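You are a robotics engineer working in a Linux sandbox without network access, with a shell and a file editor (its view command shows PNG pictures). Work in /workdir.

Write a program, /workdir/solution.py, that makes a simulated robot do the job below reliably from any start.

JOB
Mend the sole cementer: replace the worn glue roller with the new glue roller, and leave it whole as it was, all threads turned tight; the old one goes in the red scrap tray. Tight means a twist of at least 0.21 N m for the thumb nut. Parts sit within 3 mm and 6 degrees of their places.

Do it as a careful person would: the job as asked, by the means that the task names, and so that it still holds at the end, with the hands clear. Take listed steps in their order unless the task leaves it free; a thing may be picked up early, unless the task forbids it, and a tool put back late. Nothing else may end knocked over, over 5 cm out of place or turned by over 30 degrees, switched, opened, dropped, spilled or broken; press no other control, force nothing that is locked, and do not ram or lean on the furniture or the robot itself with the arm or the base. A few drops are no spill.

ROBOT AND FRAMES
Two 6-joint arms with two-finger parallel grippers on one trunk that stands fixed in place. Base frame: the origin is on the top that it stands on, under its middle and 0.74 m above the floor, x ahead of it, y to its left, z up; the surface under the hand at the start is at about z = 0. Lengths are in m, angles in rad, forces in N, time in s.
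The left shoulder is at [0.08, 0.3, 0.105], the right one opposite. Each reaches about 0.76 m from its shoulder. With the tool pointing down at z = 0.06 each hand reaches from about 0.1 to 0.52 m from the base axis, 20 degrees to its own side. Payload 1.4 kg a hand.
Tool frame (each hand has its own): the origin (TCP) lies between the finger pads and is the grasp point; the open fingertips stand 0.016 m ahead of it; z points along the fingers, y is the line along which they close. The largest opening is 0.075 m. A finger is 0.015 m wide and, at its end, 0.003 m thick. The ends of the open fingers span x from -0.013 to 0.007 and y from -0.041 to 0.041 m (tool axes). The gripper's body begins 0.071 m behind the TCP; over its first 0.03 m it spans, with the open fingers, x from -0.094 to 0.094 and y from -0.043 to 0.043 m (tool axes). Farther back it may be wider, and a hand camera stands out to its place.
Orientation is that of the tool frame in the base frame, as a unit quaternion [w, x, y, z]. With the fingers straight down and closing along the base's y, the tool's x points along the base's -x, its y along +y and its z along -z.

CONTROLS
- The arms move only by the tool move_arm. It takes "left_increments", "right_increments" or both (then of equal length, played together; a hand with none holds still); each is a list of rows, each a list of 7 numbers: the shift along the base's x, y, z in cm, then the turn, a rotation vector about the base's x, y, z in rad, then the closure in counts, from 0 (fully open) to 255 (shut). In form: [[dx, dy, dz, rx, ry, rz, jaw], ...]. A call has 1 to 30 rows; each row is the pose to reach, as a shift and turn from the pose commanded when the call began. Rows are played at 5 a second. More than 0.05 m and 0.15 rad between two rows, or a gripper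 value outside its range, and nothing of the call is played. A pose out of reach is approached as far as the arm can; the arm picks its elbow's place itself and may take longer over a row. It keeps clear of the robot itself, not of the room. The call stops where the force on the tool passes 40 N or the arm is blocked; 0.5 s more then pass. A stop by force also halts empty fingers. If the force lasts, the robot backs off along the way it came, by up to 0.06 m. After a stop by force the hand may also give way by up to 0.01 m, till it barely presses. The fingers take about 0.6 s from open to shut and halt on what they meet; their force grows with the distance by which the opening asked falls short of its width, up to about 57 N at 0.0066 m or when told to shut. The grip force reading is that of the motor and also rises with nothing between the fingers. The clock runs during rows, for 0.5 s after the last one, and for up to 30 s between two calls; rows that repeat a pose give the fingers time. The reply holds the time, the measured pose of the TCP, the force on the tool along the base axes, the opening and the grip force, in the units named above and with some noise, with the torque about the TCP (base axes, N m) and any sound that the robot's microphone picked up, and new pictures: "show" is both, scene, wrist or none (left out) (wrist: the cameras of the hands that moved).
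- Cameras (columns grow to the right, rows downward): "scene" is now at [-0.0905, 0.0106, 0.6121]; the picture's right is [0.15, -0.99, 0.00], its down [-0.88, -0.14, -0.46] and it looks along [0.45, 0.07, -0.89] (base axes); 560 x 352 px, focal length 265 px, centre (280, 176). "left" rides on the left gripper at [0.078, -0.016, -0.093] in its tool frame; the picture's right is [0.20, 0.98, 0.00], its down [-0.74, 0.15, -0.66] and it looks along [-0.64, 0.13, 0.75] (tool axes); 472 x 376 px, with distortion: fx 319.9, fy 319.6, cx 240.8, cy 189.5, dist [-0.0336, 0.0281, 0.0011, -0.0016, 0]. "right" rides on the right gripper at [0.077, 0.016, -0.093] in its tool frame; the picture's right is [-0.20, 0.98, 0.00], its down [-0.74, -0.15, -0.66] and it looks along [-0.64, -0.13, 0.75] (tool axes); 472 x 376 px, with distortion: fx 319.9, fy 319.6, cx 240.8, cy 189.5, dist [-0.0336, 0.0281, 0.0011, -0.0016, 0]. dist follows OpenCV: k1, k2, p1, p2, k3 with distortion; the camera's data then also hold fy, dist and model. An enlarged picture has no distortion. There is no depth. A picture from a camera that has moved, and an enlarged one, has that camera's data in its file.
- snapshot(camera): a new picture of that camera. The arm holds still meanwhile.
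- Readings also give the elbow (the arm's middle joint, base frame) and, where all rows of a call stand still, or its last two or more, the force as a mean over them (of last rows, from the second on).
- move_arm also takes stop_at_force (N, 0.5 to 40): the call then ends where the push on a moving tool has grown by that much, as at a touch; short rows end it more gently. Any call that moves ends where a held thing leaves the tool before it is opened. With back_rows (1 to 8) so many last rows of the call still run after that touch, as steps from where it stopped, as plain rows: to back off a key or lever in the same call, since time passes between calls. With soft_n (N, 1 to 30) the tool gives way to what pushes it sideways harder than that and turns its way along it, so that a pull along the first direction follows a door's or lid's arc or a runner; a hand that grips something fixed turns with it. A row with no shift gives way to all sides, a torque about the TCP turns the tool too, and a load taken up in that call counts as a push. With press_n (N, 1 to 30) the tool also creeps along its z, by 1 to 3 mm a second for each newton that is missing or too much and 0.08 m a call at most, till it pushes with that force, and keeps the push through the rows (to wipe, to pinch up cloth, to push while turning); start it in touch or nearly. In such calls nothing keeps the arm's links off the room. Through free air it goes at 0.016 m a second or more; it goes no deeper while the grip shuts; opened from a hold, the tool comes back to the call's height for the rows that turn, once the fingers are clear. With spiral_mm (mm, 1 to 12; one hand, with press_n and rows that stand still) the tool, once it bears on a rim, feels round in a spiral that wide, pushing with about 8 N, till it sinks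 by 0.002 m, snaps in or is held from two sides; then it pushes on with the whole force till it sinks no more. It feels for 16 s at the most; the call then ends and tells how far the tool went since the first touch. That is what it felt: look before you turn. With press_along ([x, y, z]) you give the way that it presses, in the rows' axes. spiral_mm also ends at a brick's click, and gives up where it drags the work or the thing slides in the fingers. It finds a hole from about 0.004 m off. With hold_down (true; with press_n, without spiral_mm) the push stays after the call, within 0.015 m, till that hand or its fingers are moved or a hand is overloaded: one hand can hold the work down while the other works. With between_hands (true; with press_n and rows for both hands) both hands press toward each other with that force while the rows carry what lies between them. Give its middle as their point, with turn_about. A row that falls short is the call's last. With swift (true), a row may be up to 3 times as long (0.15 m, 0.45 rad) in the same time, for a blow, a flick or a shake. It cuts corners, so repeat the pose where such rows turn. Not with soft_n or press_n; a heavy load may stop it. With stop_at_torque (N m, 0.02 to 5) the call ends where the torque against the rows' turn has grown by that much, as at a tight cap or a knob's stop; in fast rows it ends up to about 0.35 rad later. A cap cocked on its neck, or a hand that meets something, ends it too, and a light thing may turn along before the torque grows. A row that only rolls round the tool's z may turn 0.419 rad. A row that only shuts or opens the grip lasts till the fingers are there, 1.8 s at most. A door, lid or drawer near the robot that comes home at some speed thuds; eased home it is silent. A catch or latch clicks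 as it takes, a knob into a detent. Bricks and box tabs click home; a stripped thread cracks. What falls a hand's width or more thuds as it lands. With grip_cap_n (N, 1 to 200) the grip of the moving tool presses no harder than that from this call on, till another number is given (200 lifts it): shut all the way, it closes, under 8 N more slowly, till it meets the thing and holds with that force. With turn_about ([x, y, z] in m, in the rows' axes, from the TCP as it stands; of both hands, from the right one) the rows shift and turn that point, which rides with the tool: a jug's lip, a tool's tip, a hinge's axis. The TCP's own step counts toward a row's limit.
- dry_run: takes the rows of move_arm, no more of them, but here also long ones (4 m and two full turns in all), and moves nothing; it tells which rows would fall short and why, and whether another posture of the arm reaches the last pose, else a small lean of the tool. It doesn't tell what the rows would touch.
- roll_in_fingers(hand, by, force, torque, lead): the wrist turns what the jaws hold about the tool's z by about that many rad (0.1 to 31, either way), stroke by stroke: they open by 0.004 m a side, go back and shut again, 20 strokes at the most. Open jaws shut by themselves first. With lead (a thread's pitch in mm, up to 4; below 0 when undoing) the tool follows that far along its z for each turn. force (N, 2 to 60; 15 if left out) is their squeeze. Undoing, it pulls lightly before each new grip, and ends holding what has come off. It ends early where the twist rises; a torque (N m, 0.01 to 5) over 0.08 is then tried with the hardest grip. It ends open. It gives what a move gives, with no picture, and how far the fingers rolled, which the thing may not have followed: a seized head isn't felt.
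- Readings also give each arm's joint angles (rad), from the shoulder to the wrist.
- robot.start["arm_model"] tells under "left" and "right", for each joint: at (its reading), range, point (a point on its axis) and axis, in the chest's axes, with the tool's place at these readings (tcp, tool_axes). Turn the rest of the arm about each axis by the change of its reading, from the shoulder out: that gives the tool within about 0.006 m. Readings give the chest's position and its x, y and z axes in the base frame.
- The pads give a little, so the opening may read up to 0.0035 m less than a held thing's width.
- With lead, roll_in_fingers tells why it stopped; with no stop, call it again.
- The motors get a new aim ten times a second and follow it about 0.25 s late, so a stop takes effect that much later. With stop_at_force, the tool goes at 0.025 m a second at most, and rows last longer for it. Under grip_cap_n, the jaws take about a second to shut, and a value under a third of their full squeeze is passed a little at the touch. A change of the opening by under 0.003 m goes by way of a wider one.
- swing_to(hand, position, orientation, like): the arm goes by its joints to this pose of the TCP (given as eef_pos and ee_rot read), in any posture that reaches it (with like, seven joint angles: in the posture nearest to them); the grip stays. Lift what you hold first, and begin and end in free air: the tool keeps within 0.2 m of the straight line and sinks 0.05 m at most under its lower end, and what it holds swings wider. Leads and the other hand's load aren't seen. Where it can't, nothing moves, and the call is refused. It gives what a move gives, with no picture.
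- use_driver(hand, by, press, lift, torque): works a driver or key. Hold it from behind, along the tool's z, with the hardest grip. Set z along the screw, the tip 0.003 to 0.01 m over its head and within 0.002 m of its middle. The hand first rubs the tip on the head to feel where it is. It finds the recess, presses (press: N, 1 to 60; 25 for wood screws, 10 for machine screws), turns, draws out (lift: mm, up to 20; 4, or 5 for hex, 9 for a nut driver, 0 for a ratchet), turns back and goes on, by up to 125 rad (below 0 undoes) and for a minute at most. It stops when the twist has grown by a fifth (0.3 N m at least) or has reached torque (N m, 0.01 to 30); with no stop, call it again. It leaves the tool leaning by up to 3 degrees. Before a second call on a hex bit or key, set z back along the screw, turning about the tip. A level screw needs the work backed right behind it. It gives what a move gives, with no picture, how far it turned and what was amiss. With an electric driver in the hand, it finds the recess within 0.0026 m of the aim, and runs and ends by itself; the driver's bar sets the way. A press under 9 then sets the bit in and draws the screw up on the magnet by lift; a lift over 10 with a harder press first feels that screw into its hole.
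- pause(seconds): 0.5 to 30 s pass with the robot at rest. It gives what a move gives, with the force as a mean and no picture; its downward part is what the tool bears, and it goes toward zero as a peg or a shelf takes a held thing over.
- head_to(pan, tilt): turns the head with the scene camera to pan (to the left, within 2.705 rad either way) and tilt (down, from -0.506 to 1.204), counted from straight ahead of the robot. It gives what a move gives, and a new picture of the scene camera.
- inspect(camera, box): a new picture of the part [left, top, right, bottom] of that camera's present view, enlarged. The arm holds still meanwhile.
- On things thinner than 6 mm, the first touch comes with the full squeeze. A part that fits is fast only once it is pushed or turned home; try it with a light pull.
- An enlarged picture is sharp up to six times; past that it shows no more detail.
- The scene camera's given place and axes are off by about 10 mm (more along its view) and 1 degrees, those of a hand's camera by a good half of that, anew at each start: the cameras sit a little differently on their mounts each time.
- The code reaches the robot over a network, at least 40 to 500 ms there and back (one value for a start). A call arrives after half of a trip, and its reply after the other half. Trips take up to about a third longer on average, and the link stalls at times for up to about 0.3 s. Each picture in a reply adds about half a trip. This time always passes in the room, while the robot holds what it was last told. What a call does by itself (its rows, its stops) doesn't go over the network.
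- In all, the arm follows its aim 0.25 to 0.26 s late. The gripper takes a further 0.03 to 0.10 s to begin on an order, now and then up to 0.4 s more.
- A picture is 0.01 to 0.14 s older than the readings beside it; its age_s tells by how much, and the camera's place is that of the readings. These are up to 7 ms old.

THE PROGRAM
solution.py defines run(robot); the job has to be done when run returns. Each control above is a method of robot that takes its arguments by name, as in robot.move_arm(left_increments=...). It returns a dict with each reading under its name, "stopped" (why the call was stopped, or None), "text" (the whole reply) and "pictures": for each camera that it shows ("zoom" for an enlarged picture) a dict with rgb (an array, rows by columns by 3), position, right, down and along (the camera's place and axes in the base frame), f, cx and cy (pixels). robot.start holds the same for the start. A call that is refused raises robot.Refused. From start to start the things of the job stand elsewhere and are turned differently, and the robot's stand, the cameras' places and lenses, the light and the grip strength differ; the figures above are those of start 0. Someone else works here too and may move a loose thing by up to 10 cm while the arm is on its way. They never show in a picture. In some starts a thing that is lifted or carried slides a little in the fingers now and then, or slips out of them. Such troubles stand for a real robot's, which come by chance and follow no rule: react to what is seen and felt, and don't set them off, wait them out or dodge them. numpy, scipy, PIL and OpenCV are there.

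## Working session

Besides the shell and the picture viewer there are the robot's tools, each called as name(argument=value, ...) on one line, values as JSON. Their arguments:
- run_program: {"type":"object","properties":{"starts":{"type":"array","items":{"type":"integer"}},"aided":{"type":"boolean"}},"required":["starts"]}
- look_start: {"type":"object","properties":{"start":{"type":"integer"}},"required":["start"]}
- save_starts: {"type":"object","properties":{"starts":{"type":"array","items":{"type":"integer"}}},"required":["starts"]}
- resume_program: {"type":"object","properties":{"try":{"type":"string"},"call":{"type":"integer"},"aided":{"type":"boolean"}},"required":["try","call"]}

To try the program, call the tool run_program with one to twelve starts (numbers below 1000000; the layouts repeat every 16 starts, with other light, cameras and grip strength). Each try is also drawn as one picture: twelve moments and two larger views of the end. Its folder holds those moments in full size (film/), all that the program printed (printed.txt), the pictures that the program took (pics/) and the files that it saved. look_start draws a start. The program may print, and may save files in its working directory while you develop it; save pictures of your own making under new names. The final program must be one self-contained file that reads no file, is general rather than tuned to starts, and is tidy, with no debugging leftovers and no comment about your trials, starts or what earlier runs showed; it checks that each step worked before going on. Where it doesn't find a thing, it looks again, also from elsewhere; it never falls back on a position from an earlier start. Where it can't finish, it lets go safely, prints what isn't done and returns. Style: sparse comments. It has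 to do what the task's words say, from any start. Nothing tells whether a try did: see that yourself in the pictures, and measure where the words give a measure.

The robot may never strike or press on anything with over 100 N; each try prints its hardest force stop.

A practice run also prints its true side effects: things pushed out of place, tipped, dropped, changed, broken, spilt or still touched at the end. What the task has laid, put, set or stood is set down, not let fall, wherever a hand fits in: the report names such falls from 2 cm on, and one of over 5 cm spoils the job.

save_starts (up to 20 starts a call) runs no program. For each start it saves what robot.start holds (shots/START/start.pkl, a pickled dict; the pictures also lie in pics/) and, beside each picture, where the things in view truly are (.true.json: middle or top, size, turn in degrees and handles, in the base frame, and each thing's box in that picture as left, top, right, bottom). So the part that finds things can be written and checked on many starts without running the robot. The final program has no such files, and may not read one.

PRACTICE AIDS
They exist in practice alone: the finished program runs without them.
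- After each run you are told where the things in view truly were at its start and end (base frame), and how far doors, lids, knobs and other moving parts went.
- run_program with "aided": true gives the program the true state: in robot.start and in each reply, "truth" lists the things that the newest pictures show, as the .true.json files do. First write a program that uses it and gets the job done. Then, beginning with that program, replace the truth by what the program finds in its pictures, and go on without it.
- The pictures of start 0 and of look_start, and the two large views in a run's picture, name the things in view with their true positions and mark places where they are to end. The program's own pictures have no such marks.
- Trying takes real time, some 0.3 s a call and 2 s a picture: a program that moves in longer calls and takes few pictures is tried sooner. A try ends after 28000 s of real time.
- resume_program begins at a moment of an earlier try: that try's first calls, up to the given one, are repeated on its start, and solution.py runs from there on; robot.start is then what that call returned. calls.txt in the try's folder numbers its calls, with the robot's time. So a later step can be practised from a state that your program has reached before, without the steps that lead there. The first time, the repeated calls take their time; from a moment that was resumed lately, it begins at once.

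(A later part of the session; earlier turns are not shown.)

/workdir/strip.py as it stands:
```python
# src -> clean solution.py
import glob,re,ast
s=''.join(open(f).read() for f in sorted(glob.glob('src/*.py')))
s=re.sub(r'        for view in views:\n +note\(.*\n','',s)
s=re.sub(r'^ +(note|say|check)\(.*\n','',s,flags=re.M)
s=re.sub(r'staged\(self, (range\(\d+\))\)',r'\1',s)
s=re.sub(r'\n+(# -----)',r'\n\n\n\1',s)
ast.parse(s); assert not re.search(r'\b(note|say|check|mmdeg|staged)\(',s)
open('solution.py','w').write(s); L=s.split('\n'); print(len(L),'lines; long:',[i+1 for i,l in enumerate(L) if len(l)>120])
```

```bash
cd /workdir; sed -n 274,388p runs/033_start267/log.txt
```

```text
[335]    check pressure roller at [174.9  71.6 142.4] rot [ 0.6 -0.1  0.3] err [-0.1 -0.4  0.4] true yaw/tilt -90.0 1
[337] room True 0.0 0.0 -169.83824372926156 0
[337] travel right top 172 end 40
[340] #94 sight right n=50 w=1.3 sd=4.8 0.61 [ 3.9 -1.1  1.9  0.4 -0.5 -0.5]
[340] #95 measure pressure roller n=57 0.61 [ 0.1  1.1 -0.7  0.5 -0.  -0.1]
[340]    check pressure roller at [ 179.  -335.5   37.9] rot [ 0.9 -0.7 -0.6] err [-2.   0.5 -0.1] true yaw/tilt -90.0 2
[343] down 0.003 [ 0.3  0.1 -0.5  0.2  0.1 -0. ] [ 1.7 -0.7  3.2]
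[344] down 0.006 [ 0.8 -0.1 -0.8  0.1 -0.2 -0.1] [ 0.2 -0.5  5.4]
[346] travel right top 63 end 63
[348] #96 sight right n=85 w=1.3 sd=3.5 0.68 [ 1.   0.3  0.8 -0.  -0.7 -0. ]
[348] #97 measure pressure roller n=56 0.40 [-2.7  0.  -0.4 -0.1  0.   0.7]
[348]    check pressure roller at [ 172.4 -334.3   16. ] rot [0.1 0.1 0.7] err [-2.6  0.7 -1. ] true yaw/tilt -90.0 10
[348] ===== round 5 t=681.2
[348] travel right top 170 end 170
[350] #98 measure scrap tray n=94 0.73 [-1.3 -0.1 -0.  -0.2  0.1  0.9]
[350]    check scrap tray at [246.2 393.4  17.5] rot [-0.3  0.1  9.8] err [-1.8  1.4 -0.5] true yaw/tilt -81.0 0
[351] #99 measure new glue roller n=106 0.80 [ 0.  0.  0. -0. -0.  0.]
[351]    check new glue roller at [ 269.  -206.6   30. ] rot [-0. -0.  0.] err [-0.  -0.6 -0. ] true yaw/tilt -90.0 7
[352]  watch 5 0.76 [-1.2 -1.4 -0.1  0.   0.   0. ]
[353] #100 measure pressure roller n=57 0.55 [ 1.8 -1.5  0.   0.   0.  -0.6]
[353]    check pressure roller at [ 174.2 -335.8   17. ] rot [0.  0.1 0.1] err [-0.8 -0.8  0. ] true yaw/tilt -90.0 10
[354] #101 measure bridge plate n=86 0.75 [-0.2  0.3 -0.   0.   0.1 -0.2]
[354]    check bridge plate at [ 157.1 -147.7   14. ] rot [ 0.1  0.  29.8] err [ 0.1 -0.7 -0. ] true yaw/tilt -60.0 0
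[355]  watch 5 0.75 [ 0.8  1.3  0.   0.  -0.  -0. ]
[356] #102 measure thumb nut n=40 0.73 [-0.4 -0.1 -0.   0.  -0.  -0. ]
[356]    check thumb nut at [292.7  18.8  19.6] rot [  0.  -0. -15.] err [-0.3 -0.2 -0.4] true yaw/tilt 49.0 0
[357] #103 measure thumb nut n=38 0.74 [-0.5 -0.1 -0.   0.   0.  -0. ]
[357]    check thumb nut at [347.5 -77.7   7.6] rot [ 0.   0.  -0.2] err [-0.5 -0.7 -0.4] true yaw/tilt -39.0 0
[361] ----- park pressure roller
[362]    >> dry_run None ["right hand would fall short: row 16 (row 16: the arm would meet the robot's body; short by 0.006 m and 0.0 rad; no clear posture reaches the last pose from here; it does with the tool turned by [0.017, 0.262, 0.0] rad about the base axes)"]
[363]    >> dry_run None ["right hand would fall short: row 16 (row 16: the arm would meet the robot's body; short by 0.007 m and 0.0 rad; no clear posture reaches the last pose from here; it does with the tool turned by [0.017, 0.262, -0.017] rad about the base axes)"]
[364] plan right cost -1.00 2768 34 52 [ -0.1   7.  -99.8]
[364] travel right top 169 end 81
[366] #104 sight right n=0 w=3 sd=10.3 0.12 [-0. -0. -0.  0.  0.  0.]
[366] #105 measure pressure roller n=71 0.65 [-3.  -6.9 -4.6  0.5  0.   0.1]
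[366]    check pressure roller at [ 171.2 -342.7   12.5] rot [0.5 0.1 0.2] err [-3.8 -7.7 -4.5] true yaw/tilt -90.0 10
[366] travel right top 82 end 58
[368] #106 sight right n=0 w=3 sd=10.8 0.12 [-0. -0. -0.  0.  0.  0.]
[368] #107 measure pressure roller n=77 0.66 [-0.1  0.2 -0.1  0.1 -0.   0.1]
[368]    check pressure roller at [ 171.1 -342.5   12.3] rot [0.6 0.1 0.3] err [-3.9 -7.5 -4.7] true yaw/tilt -90.0 10
[370] #108 sight right n=0 w=3 sd=11.2 0.12 [-0. -0. -0.  0.  0.  0.]
[370] #109 measure pressure roller n=109 0.43 [-0.5 -0.7 -0.  -1.3 -0.   1. ]
[370]    check pressure roller at [ 170.7 -343.2   12.3] rot [-0.6  0.1  1.3] err [-4.3 -8.2 -4.7] true yaw/tilt -90.0 10
[371] seized pressure roller 0.0336 55.0
[372] lift [ 1.2 -0.9 -0.4 -0.2 -0.4  0. ] [ 0.1  0.  -5.5] 0.0336
[373] #110 sight right n=0 w=3 sd=11.0 0.12 [-0. -0. -0.  0.  0.  0.]
[373] #111 measure pressure roller n=67 0.57 [-0.7 -0.4 -3.3 -2.5 -0.1 -0.1]
[373]    check pressure roller at [ 171.2 -344.5   24.8] rot [-3.3 -0.3  1.2] err [-4.8 -8.5 -7.2] true yaw/tilt -89.0 11
[375]    >> dry_run None ["right hand would fall short: row 7, 8, 9, 10, 11, 12, 13, 14, 15, 16, 17, 18, 19, 20, 21, 22, 23, 24, 25 (row 7: the arm would meet the robot's body; short by 0.001 m and 0.052 rad; another posture of the arm reaches the last pose)"]
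[377]    >> dry_run None ["right hand would fall short: row 7, 8, 9, 10, 11, 12, 13, 14, 15, 16, 17, 18, 19, 20, 21, 22, 23, 24, 25, 26, 27 (row 7: the arm would meet the robot's body; short by 0.002 m and 0.07 rad; no clear posture reaches the last pose from here; it does with the tool turned by [-0.175, 0.175, 0.07] rad about the base axes)"]
[379]    >> dry_run None ["right hand would fall short: row 7, 8, 9, 10, 11, 12, 13, 14, 15, 16, 17, 18, 19, 20, 21, 22, 23, 24, 25, 26 (row 7: the arm would meet the robot's body; short by 0.002 m and 0.087 rad; another posture of the arm reaches the last pose)"]
[381]    >> dry_run None ["right hand would fall short: row 7, 8, 9, 10, 11, 12, 13, 14, 15, 16, 17, 18, 19, 20, 21, 22, 23, 24, 25, 26 (row 7: the arm would meet the robot's body; short by 0.002 m and 0.07 rad; another posture of the arm reaches the last pose)"]
[383] room True 0.0 169.83824372926165 -20.133600254109393 4
[383] travel right top 97 end 44
[385] #112 sight right n=0 w=3 sd=11.0 0.12 [-0. -0. -0.  0.  0.  0.]
[385] #113 measure pressure roller n=66 0.60 [-0.   0.  -0.1  0.  -0.  -0. ]
[385]    check pressure roller at [ 346.4 -185.5   33.2] rot [ 0.1 -0.5 -0.2] err [ -1.6  -6.5 -10.8] true yaw/tilt -90.0 10
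[387] down 0.003 [ 1.   0.7 -2.7  0.1 -0.4  0.2] [ 1.4  0.1 -3. ]
[388] down 0.006 [ 1.4  0.6 -6.4  0.  -0.   0.1] [ 3.2  0.  -2.3]
[389] down 0.009000000000000001 [ 1.2  0.5 -8.   0.2 -0.2 -0. ] [ 0.4  0.1 -2.5]
[390] down 0.012 [ 1.2  0.4 -8.4  0.2 -0.2  0. ] [ 0.4 -0.3  2.4]
[392] travel right top 55 end 55
[394] #114 sight right n=0 w=3 sd=10.7 0.12 [-0. -0. -0.  0.  0.  0.]
[394] #115 measure pressure roller n=80 0.60 [ 2.6 -1.2 -7.3 -6.4  0.1 -1.1]
[394]    check pressure roller at [ 348.6 -185.9    1.5] rot [-6.3 -0.2 -1. ] err [ -0.4  -7.9 -15.5] true yaw/tilt -90.0 6
[394] ===== round 6 t=726.0
[394] travel right top 170 end 170
[396] #116 measure scrap tray n=92 0.60 [ 0.8  0.2 -0.  -0.1  0.  -0.7]
[396]    check scrap tray at [247.  393.7  17.5] rot [-0.1  0.   9.1] err [-1.   1.7 -0.5] true yaw/tilt -81.0 0
[397] #117 measure new glue roller n=106 0.81 [-0.6 -0.1 -0.  -0.   0.  -0. ]
[397]    check new glue roller at [ 268.4 -206.7   30. ] rot [-0. -0. -0.] err [-0.6 -0.7 -0. ] true yaw/tilt -90.0 7
[398] #118 measure pressure roller n=92 0.73 [10.8  2.4  0.1  0.1 -0.  -3.6]
[398]    check pressure roller at [ 359.4 -183.5    1.6] rot [-6.2 -0.4 -4.6] err [ 10.4  -5.5 -15.4] true yaw/tilt -90.0 6
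[399] #119 measure bridge plate n=122 0.75 [-0.3 -0.4 -0.2  1.   0.5  0.2]
[399]    check bridge plate at [ 156.7 -148.2   13.8] rot [ 1.1  0.2 30. ] err [-0.3 -1.2 -0.2] true yaw/tilt -60.0 0
[400] #120 measure thumb nut n=40 0.72 [-0. -0.  0.  0.  0.  0.]
[400]    check thumb nut at [292.7  18.8  19.6] rot [  0.   0. -15.] err [-0.3 -0.2 -0.4] true yaw/tilt 49.0 0
[401] #121 measure thumb nut n=38 0.71 [ 0.1 -0.   0.   0.   0.  -0. ]
[401]    check thumb nut at [347.5 -77.7   7.6] rot [ 0.   0.  -0.2] err [-0.5 -0.7 -0.4] true yaw/tilt -39.0 0
[405] ----- park pressure roller
[405] TROUBLE the pressure roller lies where no hand can take it
[405] ===== round 7 t=731.2
[406] #122 measure scrap tray n=92 0.65 [ 0.1  0.  -0.  -0.1  0.1  0.1]
[406]    check scrap tray at [247.1 393.7  17.5] rot [-0.1  0.1  9.1] err [-0.9  1.7 -0.5] true yaw/tilt -81.0 0
[407] #123 measure new glue roller n=106 0.82 [-0.  0.  0. -0.  0.  0.]
[407]    check new glue roller at [ 268.4 -206.7   30. ] rot [-0. -0. -0.] err [-0.6 -0.7  0. ] true yaw/tilt -90.0 7
[408]  watch 5 0.74 [ 0.4  0.3  0.  -0.  -0.   0. ]
[410] #124 recall pressure roller 0.66 [ 362.4 -183.8    2.6   -7.    -0.4   -5.6]
[410]    check pressure roller at [ 359.6 -182.6    2.6] rot [-7.  -0.4 -5.4] err [ 10.6  -4.6 -14.4] true yaw/tilt -90.0 6
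[411] #125 measure bridge plate n=105 0.75 [ 0.6  0.2 -0.2  0.7  0.5 -0. ]
[411]    check bridge plate at [ 157.3 -148.    13.8] rot [ 0.8  0.3 29.9] err [ 0.3 -1.  -0.2] true yaw/tilt -60.0 0
[412] #126 measure thumb nut n=40 0.70 [ 0.5 -0.1  0.   0.   0.  -0. ]
[412]    check thumb nut at [293.2  18.7  19.6] rot [  0.   0. -15.] err [ 0.2 -0.3 -0.4] true yaw/tilt 49.0 0
[413] #127 measure thumb nut n=38 0.76 [ 0.4 -0.   0.  -0.   0.   0. ]
[413]    check thumb nut at [347.9 -77.8   7.6] rot [-0.   0.  -0.2] err [-0.1 -0.8 -0.4] true yaw/tilt -39.0 0
[417] ----- park pressure roller
[417] TROUBLE the pressure roller lies where no hand can take it
[417] ===== round 8 t=737.1
[418]  watch 5 0.78 [-1.   2.9 -0.  -0.  -0.   0. ]
[419] #128 measure scrap tray n=62 0.67 [ 1.  -0.4 -0.   0.   0.1  0.3]
[419]    check scrap tray at [248.2 393.5  17.5] rot [0.  0.1 9.4] err [ 0.2  1.5 -0.5] true yaw/tilt -81.0 0
[420]  watch 5 0.79 [-0.1 -0.8 -0.   0.  -0.  -0. ]
[421] #129 measure new glue roller n=126 0.75 [ 0.6 -0.2  0.   0.   0.   0. ]
[421]    check new glue roller at [ 269.  -206.9   30. ] rot [ 0. -0.  0.] err [-0.  -0.9  0. ] true yaw/tilt -90.0 7
[422]  watch 5 0.72 [ 0.5  1.   0.   0.  -0.   0. ]
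[424] #130 recall pressure roller 0.61 [ 361.4 -184.     4.    -6.3   -0.4   -5.1]
[425] #131 find pressure roller odd=0.2 0.76 [ 353.9 -180.4   14.3   -1.4    0.1   -1.7]
[425]    check pressure roller at [ 351.2 -179.2   17. ] rot [ 0.   0.1 -1.4] err [ 2.2 -1.2 -0. ] true yaw/tilt -90.0 6
[426] #132 measure bridge plate n=122 0.74 [-0.1 -0.4 -0.2  1.   0.5  0. ]
[426]    check bridge plate at [ 157.2 -148.4   13.8] rot [ 1.1  0.3 30. ] err [ 0.2 -1.4 -0.2] true yaw/tilt -60.0 0
[427] #133 measure thumb nut n=40 0.68 [-0.2 -0.1 -0.   0.   0.   0. ]
[427]    check thumb nut at [293.   18.6  19.6] rot [ -0.   0. -15.] err [ 0.  -0.4 -0.4] true yaw/tilt 49.0 0
[428] #134 measure thumb nut n=39 0.73 [ 0.  -0.2  0.   0.  -0.   0. ]
[428]    check thumb nut at [348.  -77.9   7.6] rot [ 0.  -0.  -0.2] err [-0.  -0.9 -0.4] true yaw/tilt -39.0 0
[432] ----- park gap block
```

```bash
cd /workdir; cat src/e_world.py
```

```text
# ---------------------------------------------------------------- looking

# A patch of colour: how unlikely it is, where it lies, the point of the thing that it shows, and to within how many mm.
Patch = namedtuple("Patch", "oddness spot middle doubt")


class Bench:
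    """What is known of the things on the bench, and the ways to look at them."""

    def __init__(self, robot):
        self.link = Link(robot)
        left, right = self.arms = [Arm(self.link, name) for name in ("left", "right")]
        self.worn, self.new = GlueRoller("worn", left, (172, 130)), GlueRoller("new", right, (-30, -235))
        self.nuts = [Nut(left, (170, -50)), Nut(right, (170, -145))]
        self.upper = [Block(right, (172, -235)), Block(left, (172, 40)), PressureRoller(right, (0, -235)),
                      Plate(left, (100, -3)), *self.nuts]
        self.frame = Thing("sole cementer", FRAME, [("green", (37, 20, 12), 170)],
                           riders=[(part.shape, part.seat) for part in (self.worn, *self.upper)])
        self.cradle = Thing("cradle", CRADLE, [("orange", (0, 0, 30), 68)], riders=[(self.new.shape, pose(Z * 0.03))])
        self.tray = Thing("scrap tray", TRAY, [("red", (0, 0, 15), 155)], twofold=True, heave=1.5)
        self.leaflet = Thing("leaflet", LEAFLET, [("green", (-84, -154, 0), 45)], lies=[turn(Y * 54 * DEG) @ -Z])
        self.stand = Thing("robot", STAND, T=np.eye(4))
        self.loose = [self.tray, self.worn, self.new, *self.upper]
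        self.parts = [self.frame, self.cradle, self.leaflet, self.stand, *self.loose]
        self.head_mount = self.head_error = np.eye(4)
        self.wide = View(robot.start["pictures"]["scene"])

    def known(self, without=()):
        for arm in self.arms:
            if arm.load:
                arm.load.T = arm.T @ arm.load.held
        return [thing for thing in self.parts if thing.T is not None and thing not in without]

    def neighbours(self, part):
        return [thing for thing in self.known([part]) if thing in self.loose]

    def missing(self):
        return [thing for thing in self.loose if thing.T is None]

    def bodies(self, without=()):
        return [(thing.shape, thing.T) for thing in self.known(without)]

    def home(self, part):
        return self.frame.T @ part.seat

    def misfit(self, part):
        """How far a part is from its seat, in the machine's axes."""
        return gap(part.aligned(inv(self.frame.T) @ part.T, part.seat), part.seat)

    def head_view(self, picture):
        view = View(picture)
        view.T = view.read @ self.head_error
        view.hidden = view.cover([cloud for arm in self.arms for cloud in arm.limbs()], round(0.005 * view.f))
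        return view

    def face(self, point):
        way = point - self.wide.eye
        pan, tilt = np.arctan2(way[1], way[0]), min(np.arctan2(-way[2], norm(way[:2])), 1.2)
        self.head_error = self.head_mount
        self.wide = self.head_view(self.link.call("head_to", pan=float(pan), tilt=float(tilt))["pictures"]["scene"])
        if self.frame.T is not None:
            self.head_error = inv(self.wide.read) @ self.registered(self.wide, 5).T
        return self.wide

    def closeup(self, points, margin=1.1):
        if angle(points.mean(0) - self.wide.eye, self.wide.T[:3, 2]) > 24 * DEG:
            self.face(points.mean(0))
        pixels, size = self.wide.project(points), self.wide.size
        half = size / 2 * np.clip((np.ptp(pixels, axis=0) * margin / size).max(), 1 / 6, 1)
        middle = np.clip((pixels.min(0) + pixels.max(0)) / 2, half, size - half)
        box = [int(round(edge)) for edge in (*(middle - half), *(middle + half))]
        return self.head_view(self.link.call("inspect", camera="scene", box=box)["pictures"]["zoom"])

    def hand_view(self, arm):
        view = View(self.link.call("snapshot", camera=arm.name)["pictures"][arm.name])
        view.T = arm.mount
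        root = np.r_[FINGER[[0, 12]], [(-75, 2, -62), (6, 45, -62)]]
        pieces = FINGER[3:9], FINGER[[1, 3, 8, 10]], FINGER[[0, 1, 10, 11]], FINGER[[0, 11, 12]], root
        clouds = [points * MM for piece in pieces for points in fingers(arm.width, np.r_[piece, piece * [1, 0, 1]])]
        view.hidden = view.cover([*clouds, list(product((-0.1, 0), (-0.1, 0.1), [-0.064]))], 3)
        view.T = arm.T @ arm.mount
        return view

    def calibrate_mount(self, arm):
        """Tell from the fingers' silhouettes how the camera sits on the hand."""
        view = View(self.link.call("snapshot", camera=arm.name)["pictures"][arm.name])
        view.T = stated = inv(arm.read_pose()) @ view.read
        shape = [Outline("black", points) for points in fingers(arm.width)]
        fit = Fit([view], [(shape, np.eye(4))], stated, spread([3.5, 3.5, 7], 0.4))
        arm.mount = inv(fit.motion) @ stated
        note("mount", arm.name, fit.match, fit.motion)
        return fit.match > 0.65

    def landmarks(self, but=None):
        """The bodies of the frame and of the parts that sit in it, and those of all else."""
        machine = [self.frame] + [part for part in self.loose if part.seated and part is not but]
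        return [(part.shape, part.T) for part in machine], self.bodies(machine)

    def sight(self, arm):
        """Take a picture with the hand camera and correct the arm's pose by the machine in it."""
        view, T = self.hand_view(arm), arm.T
        bodies, others = self.landmarks()
        doubt = arm.doubt() + np.diag(spread(1, 0.3) ** 2)
        for width in (1.3, 2, 3):
            fit = Fit([view], bodies, pose(T[:3, 3]), width ** 2 * doubt, others)
            if fit.match > 0.48 and fit.size > 40:
                arm.learn(inv(fit.motion) @ T, fit.covariance)
                view.T = inv(fit.motion) @ view.T
                break
        note("sight", f"{arm.name} n={fit.size:.0f} w={width} sd={np.sqrt(np.diag(fit.covariance))[:3].max()/MM:.1f}", fit.match, pose(-fit.step[:3], turn(-fit.step[3:])), view, bodies, others)
        return view

    def registered(self, view, mm, but=None):
        """A view from the head, set right by the machine in it."""
        bodies, others = self.landmarks(but)
        fit = Fit([view], bodies, self.frame.T, spread([mm, mm, 1.2], 0.2), others)
        if fit.match > 0.4:
            view.T = inv(fit.motion) @ view.T
        note("watch", mm, fit.match, pose(fit.step[:3], turn(fit.step[3:])))
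        return view

    def watch(self, part):
        view = self.closeup(np.r_[apply(part.T, part.corners), apply(self.frame.T, self.frame.corners)], 1.05)
        return self.registered(view, 3, part)

    def measure(self, thing, views, doubt):
        """Fit a thing to the views; tell whether it was there."""
        others, fit = self.bodies([thing]), None
        holders = [arm for arm in self.arms if arm.load is thing]
        frame = pose(thing.T[:3, 3], self.frame.T[:3, :3]) if isinstance(thing, Part) else thing.T
        for width, enough in ((1, 0.72), (3, 0.45 if holders else 0), (7, 0)):
            again = Fit(views, [(thing.shape, thing.T)], frame, width * doubt, others)
            if not fit or again.match > fit.match + 0.05:
                fit = again
            if fit.match >= enough:
                break
        found = fit.match > min(0.34 + 15 * norm(fit.step[:3]), 0.43) and fit.size >= 10
        for view in views:
            note("measure", f"{thing.name} n={fit.size:.0f}", fit.match, pose(fit.step[:3], turn(fit.step[3:])), view, [(thing.shape, fit.motion @ thing.T)], others)
        if found:
            thing.T = thing.aligned(fit.motion @ thing.T, thing.T)
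            for arm in holders:
                thing.held = inv(arm.T) @ thing.T
        check(self, thing)
        return found or fit.size < 10

    def expect(self, thing, views, doubt):
        if not self.measure(thing, views, doubt):
            if all(arm.load is not thing for arm in self.arms):
                thing.lose()
            raise Trouble(f"the {thing.name} is not where it was")

    def settled(self, thing, T):
        """A pose set level on the low, flat ground under it, if it is nearly so."""
        down = min((S[:3, :3] @ lie for S in thing.spins(T) for lie in thing.lies), key=lambda down: down[2])
        level = thing.aligned(pose(T[:3, 3], swing(down, -Z) @ T[:3, :3]), T)
        tilt = norm(apply(level, thing.corners) - apply(T, thing.corners)).max()
        floor = np.median(Relief(self.known([thing])).under(apply(level, thing.sample)))
        level = thing.resting(level, floor)
        return level if tilt < 0.005 and floor < 0.02 and -0.006 < level[2, 3] - T[2, 3] < 0.011 else T

    def confirm(self, thing):
        """Tell from the head whether a thing still lies where it was left."""
        thing.T = self.settled(thing, thing.T)
        view = self.closeup(apply(thing.T, thing.corners), 2)
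        there = self.measure(thing, [view], spread([2.5, 2.5, 0.3], [0.5, 0.5, 3]))
        thing.T = thing.way_round(thing.T, view)
        return there

    def patches(self, view, thing):
        """Patches of a thing's colours that nothing known accounts for."""
        found = []
        for colour, middle, size in thing.marks:
            alike = [apply(T, solid.corners()) for shape, T in self.bodies([thing]) for solid in shape
                     if solid.colour == "paper" or norm(tint(COLOURS[solid.colour]) - tint(COLOURS[colour])) < 0.15]
            mask = cv2.morphologyEx(view.mask(colour) & (1 - view.cover(alike, 3)), cv2.MORPH_CLOSE, np.ones((5, 5)))
            _, _, stats, centres = cv2.connectedComponentsWithStats(mask)
            for area, spot in zip(stats[1:, 4], view.on_plane(centres, 0.03)[1:]):
                oddness = abs(np.log(area / (size * MM * view.f / norm(spot - view.eye)) ** 2))
                if oddness < 2.2 and abs(spot[0] - 0.25) < 0.4 and abs(spot[1]) < 0.65:
                    far = 0 if thing.last is None else norm(spot[:2] - thing.last[:2, 3]) / 0.2
                    found.append(Patch(oddness + far, spot, np.multiply(middle, MM), 2 + size * (1 + oddness) / 10))
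        return found

    def guesses(self, view, thing, patch, down, ground):
        """Yield poses of a thing at rest that put its mark on a patch, with how well their edges fit."""
        ray, others = patch.spot - view.eye, self.bodies([thing])
        line = view.eye + np.outer((np.arange(0.19, 0, -0.003) - view.eye[2]) / ray[2], ray)
        points = np.r_[thing.corners, thing.sample] - patch.middle
        yaws = np.arange(-180, 180, 12) * DEG
        if thing.twofold:
            yaws = yaws[::2] / 2 + (0 if thing.last is None else yaw_of(thing.last))
        if thing.axis is not None and abs(thing.axis @ down) > 0.99:
            yaws = [0]
        for yaw in yaws:
            R = turn(Z * yaw) @ swing(down, -Z)
            air = np.array([ground.headroom(line[:, None] + points @ R.T),
                            line[:, 2] + (points @ R[2]).min() - ground.under(line)])
            lands = (air[:, :-1] > 0.0015) & (air[:, 1:] <= 0.0015) & (air[:, 1:] > -0.005)
            for point in line[1:][lands.any(0)]:
                T = pose(point - R @ patch.middle, R)
                trace = Trace(view, thing.bodies(T), others)
                if len(trace.points) > 10:
                    tries = RNG.standard_normal((500, 6)) * spread([patch.doubt, patch.doubt, 0], [1, 1, 5])
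                    reach = max(4, patch.doubt * MM / 4 * view.f / norm(point - view.eye))
                    scores = trace.scores(pose(point), tries, reach) / (trace.weight[:260].sum() + 7)
                    step = tries[scores.argmax()]
                    yield scores.max(), thing.aligned(pose(point + step[:3], turn(step[3:])) @ pose(-point) @ T, T)

    def rate(self, view, thing, T, doubt):
        """Fit a pose to a view and rate it by its edges, the colours between them and how much of it shows."""
        others = self.bodies([thing])
        doubt = spread([doubt, doubt, thing.heave], [thing.wobble, thing.wobble, 5])
        fit = Fit([view], thing.bodies(T), pose(T[:3, 3]), doubt, others)
        T = thing.way_round(thing.aligned(fit.motion @ T, T), view)
        pixels = view.project(apply(T, thing.sample))
        (near, _, own, _), (far, *_) = (cast(view, pixels, bodies) for bodies in (thing.bodies(T), others))
        seen = view.shows(pixels) & (near < far)
        off = norm((view.lookup(view.tint, pixels) + (0.13, 0, 0) - own) * (0.5, 1, 1))
        alike = (seen & (off < 0.13 + 0.35 * norm(own[:, 1:]))).sum() / (seen.sum() + 1)
        return fit.match * min(1, alike / 0.7) * min(1, seen.mean() / 0.5) ** 0.5 * thing.credit(T), T

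    def find(self, view, thing, patch):
        """The pose of a thing that best explains a patch, with its rating."""
        ground, results = Relief(self.known([thing]) if isinstance(thing, Part) else []), [(0, None)]
        for odds, down in thing.attitudes():
            if odds <= 0.9 and any(match > 0.62 for match, _ in results):
                break
            guesses = sorted(self.guesses(view, thing, patch, down, ground), key=lambda guess: -guess[0])
            ratings = [self.rate(view, thing, T, 4 + patch.doubt / 3) for _, T in guesses[:3]]
            results += [(odds * match, T) for match, T in ratings]
        match, T = max(results, key=lambda result: result[0])
        note("find", f"{thing.name} odd={patch.oddness:.1f}", match, T, view, thing.bodies(T) if T is not None else None, self.bodies([thing]))
        return match, T

    def candidates(self, thing, view, enlarge=False):
        """Yield rated poses at which a view may show a thing."""
        places = []
        if thing.last is not None:
            if Relief(self.known([thing])).headroom(apply(thing.last, thing.surface)) < 0.01:
                places.append(self.settled(thing, thing.last))
            if isinstance(thing, Part) and norm((thing.last - self.home(thing))[:2, 3]) < 0.05:
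                places.append(shifted(self.home(thing), Z * 0.004))
        for T in places:
            close = self.closeup(apply(T, thing.corners), 2) if enlarge else view
            match, T = self.rate(close, thing, T, 5)
            note("recall", thing.name, match, T, close, thing.bodies(T), self.bodies([thing]))
            yield match, T
        for patch in sorted(self.patches(view, thing), key=lambda patch: patch.oddness)[:4]:
            around = patch.spot + unit(CUBE) * norm(thing.corners - patch.middle).max()
            yield self.find(self.closeup(around, 1.5) if enlarge else view, thing, patch)

    def survey(self, thing):
        """Yield what the head finds of a thing ahead and to either side."""
        for y in (0, 0.36, -0.36):
            middle = np.array([0.24, y, 0])
            view = self.face(middle)
            if isinstance(thing, Part):
                view = self.closeup(middle + CUBE * (0.22, 0.25, 0), 1)
            yield from self.candidates(thing, view, enlarge=thing is not self.leaflet)

    def choose(self, thing, candidates):
        """Take a thing to be at the best of some poses, asking less of it the longer the search lasts."""
        best, chosen = thing.proof, None
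        for count, (match, T) in enumerate(candidates):
            if match > best:
                best, chosen = match, T
            if best > max(0.64 - 0.01 * count, 0.5):
                break
        if chosen is None:
            thing.proof = max(thing.proof - 0.04, 0.3)
        else:
            thing.T = self.settled(thing, chosen)
        return chosen is not None

    def locate_things(self):
        """Find the machine, make its foot the world's level, and find what stands round it."""
        if not self.choose(self.frame, self.survey(self.frame)):
            raise Trouble("the sole cementer is nowhere to be seen")
        T = self.frame.T
        view = self.closeup(apply(T, self.frame.corners))
        fit = Fit([view], self.frame.bodies(T), T, spread(8, 1.5))
        T = fit.motion @ T
        self.frame.T = pose(view.on_plane(view.project(T[:3, 3]), 0)[0], turn(Z * yaw_of(T)))
        self.head_mount = self.head_error = inv(view.read) @ self.frame.T @ inv(T) @ view.T
        note("machine", "", fit.match, self.frame.T)
        for nut in self.nuts:
            heading = nut.arm.bearing(self.home(nut)[:3, 3]) + nut.arm.side * np.pi / 2
            nut.seat = spun(nut.seat, Z * (heading - yaw_of(T)))
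        for part in (self.worn, *self.upper):
            part.T, part.seated = self.home(part), True
        for thing in (self.cradle, self.leaflet):
            self.choose(thing, self.survey(thing))
        if self.cradle.T is not None:
            self.new.T = shifted(self.cradle.T, Z * 0.03)
```

```bash
cd /workdir; diff -rq src tmp/src_v13; python3 strip.py; python3 lint.py; cp solution.py tmp/solution_v13.py; wc -l solution.py; grep -n -E "say\(|note\(|check\(|staged|truth|open\(|DROP" solution.py; python3 -c "import solution; print('ok')"
```

```text
1842 lines; long: []
unused def run
unused local hit {'eye'}
unused local way_round {'view'}
undefined set()
['print("The glue roller is replaced, both thumb nuts are tight and the worn roller lies in the scrap tray.")', 'print(f"Not finished: {trouble}. Not in place or not tight: {left_over}.")']
1841 solution.py
ok
```

```bash
cd /workdir; sed -n 1,30p solution.py; grep -n "#" solution.py; sed -n '/def lower/,/def park/p' solution.py
```

```text
"""Replace the glue roller of the sole cementer.

Solid models of the machine and its parts are fitted to the edges in the
pictures. That gives where the parts are, how they sit in the fingers and how
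far the arms' readings are off.
"""
from collections import Counter, namedtuple
from contextlib import suppress
from functools import lru_cache
from itertools import product

import cv2
import numpy as np
from scipy.linalg import block_diag, eigvalsh
from scipy.ndimage import maximum_filter1d
from scipy.spatial.distance import cdist
from scipy.spatial.transform import Rotation

MM = 1e-3
DEG = np.pi / 180
X, Y, Z = np.eye(3)
SIDES = (1, -1)
CUBE = np.array(list(product(SIDES, repeat=3)))
GAMMA = 2.2
RNG = np.random.default_rng(0)


class Trouble(Exception):
    """A step did not work out."""

32:# ---------------------------------------------------------------- poses
105:# ---------------------------------------------------------------- solids
250:# ---------------------------------------------------------------- the things, in mm
256:# The machine's origin is on the table under the rollers' middle; y runs along them to the motor.
275:                   *[Rod("worn", 1, (j * y, j * (y + 0.1)), radius, traced=False)   # its faces mirror the table
294:# A finger's silhouette as the hand camera sees it, in tool axes with y from the pad outward.
332:# The tool's pose in a part's frame, the part's thickness between the pads and their opening round it in mm.
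339:    axis = None         # the axis that it is round about
340:    twofold = False     # whether it looks the same after a half turn
341:    lies = (-Z,)        # its directions that can point down at rest, by their distance from upright
342:    wobble = 1.5        # by how many degrees it may be off these
343:    heave = 4           # by how many mm it may seem to be off the ground
344:    riders = ()         # the parts that sit in it when it is looked for
345:    proof = 0.42        # the least rating at which it counts as found
398:    pinches = ()        # where it can be held: point, closing direction and thickness; the usual one first
399:    pad = (-4, 0, 8)    # the point of the tool that goes there
400:    lean = 20           # of the hand in the usual grip, in degrees
401:    gates = ()          # heights above its seat at which it enters something narrow
402:    creep = 3           # by how many mm it is taken to shift in the fingers
412:        self.detours = Counter()    # how often each part was handled while this one was due
500:# ---------------------------------------------------------------- pictures
726:# ---------------------------------------------------------------- arms
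843:    # The error of the readings is a Gaussian process: fixed offsets of the joints, the base and the
844:    # camera, a part that drifts with posture, the gears' play, and a part that any motion renews.
970:# ---------------------------------------------------------------- looking
972:# A patch of colour: how unlikely it is, where it lies, the point of the thing that it shows, and to within how many mm.
1258:# ---------------------------------------------------------------- handling
1425:        else:   # with its top towards its arm, it can be righted next
1473:        if norm(gap(part.T @ grip.tool, arm.T)[:3]) > 0.003:    # the hand rests on something, and that is no bias
1555:# ---------------------------------------------------------------- the job
1693:        if nut.last is not None:    # once out of sight, it may have turned over unnoticed
1748:            self.expect(self.tray, [self.sight(arm)], spread([10, 1, 2], [0.5, 0.5, 5]))     # its ends are hidden
    def lower(self, arm, goal):
        """Sink until the ground bears the load, and let go."""
        arm.move(shifted(goal, Z * 0.008), pace=0.015)
        arm.settle(shifted(goal, Z * 0.006), within=1.5 * MM, tries=2)
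        for sink in np.arange(0.003, 0.09, 0.003):
            arm.move(shifted(goal, -Z * sink), pace=0.004, touch=True)
            if arm.T[2, 3] - goal[2, 3] + sink > 0.003:
                break
        self.let_go(arm)

    def let_go(self, arm):
        part = arm.load
        arm.move(arm.T, touch=True)
        part.T, arm.load = arm.T @ part.held, None
        arm.grip(part.gripped.opening * MM)
        self.travel(arm, arm.T)
        self.expect(part, self.views(arm, part), spread([3, 3, 2], 3))
        part.judge(self.misfit(part))

    def park(self, part):
```

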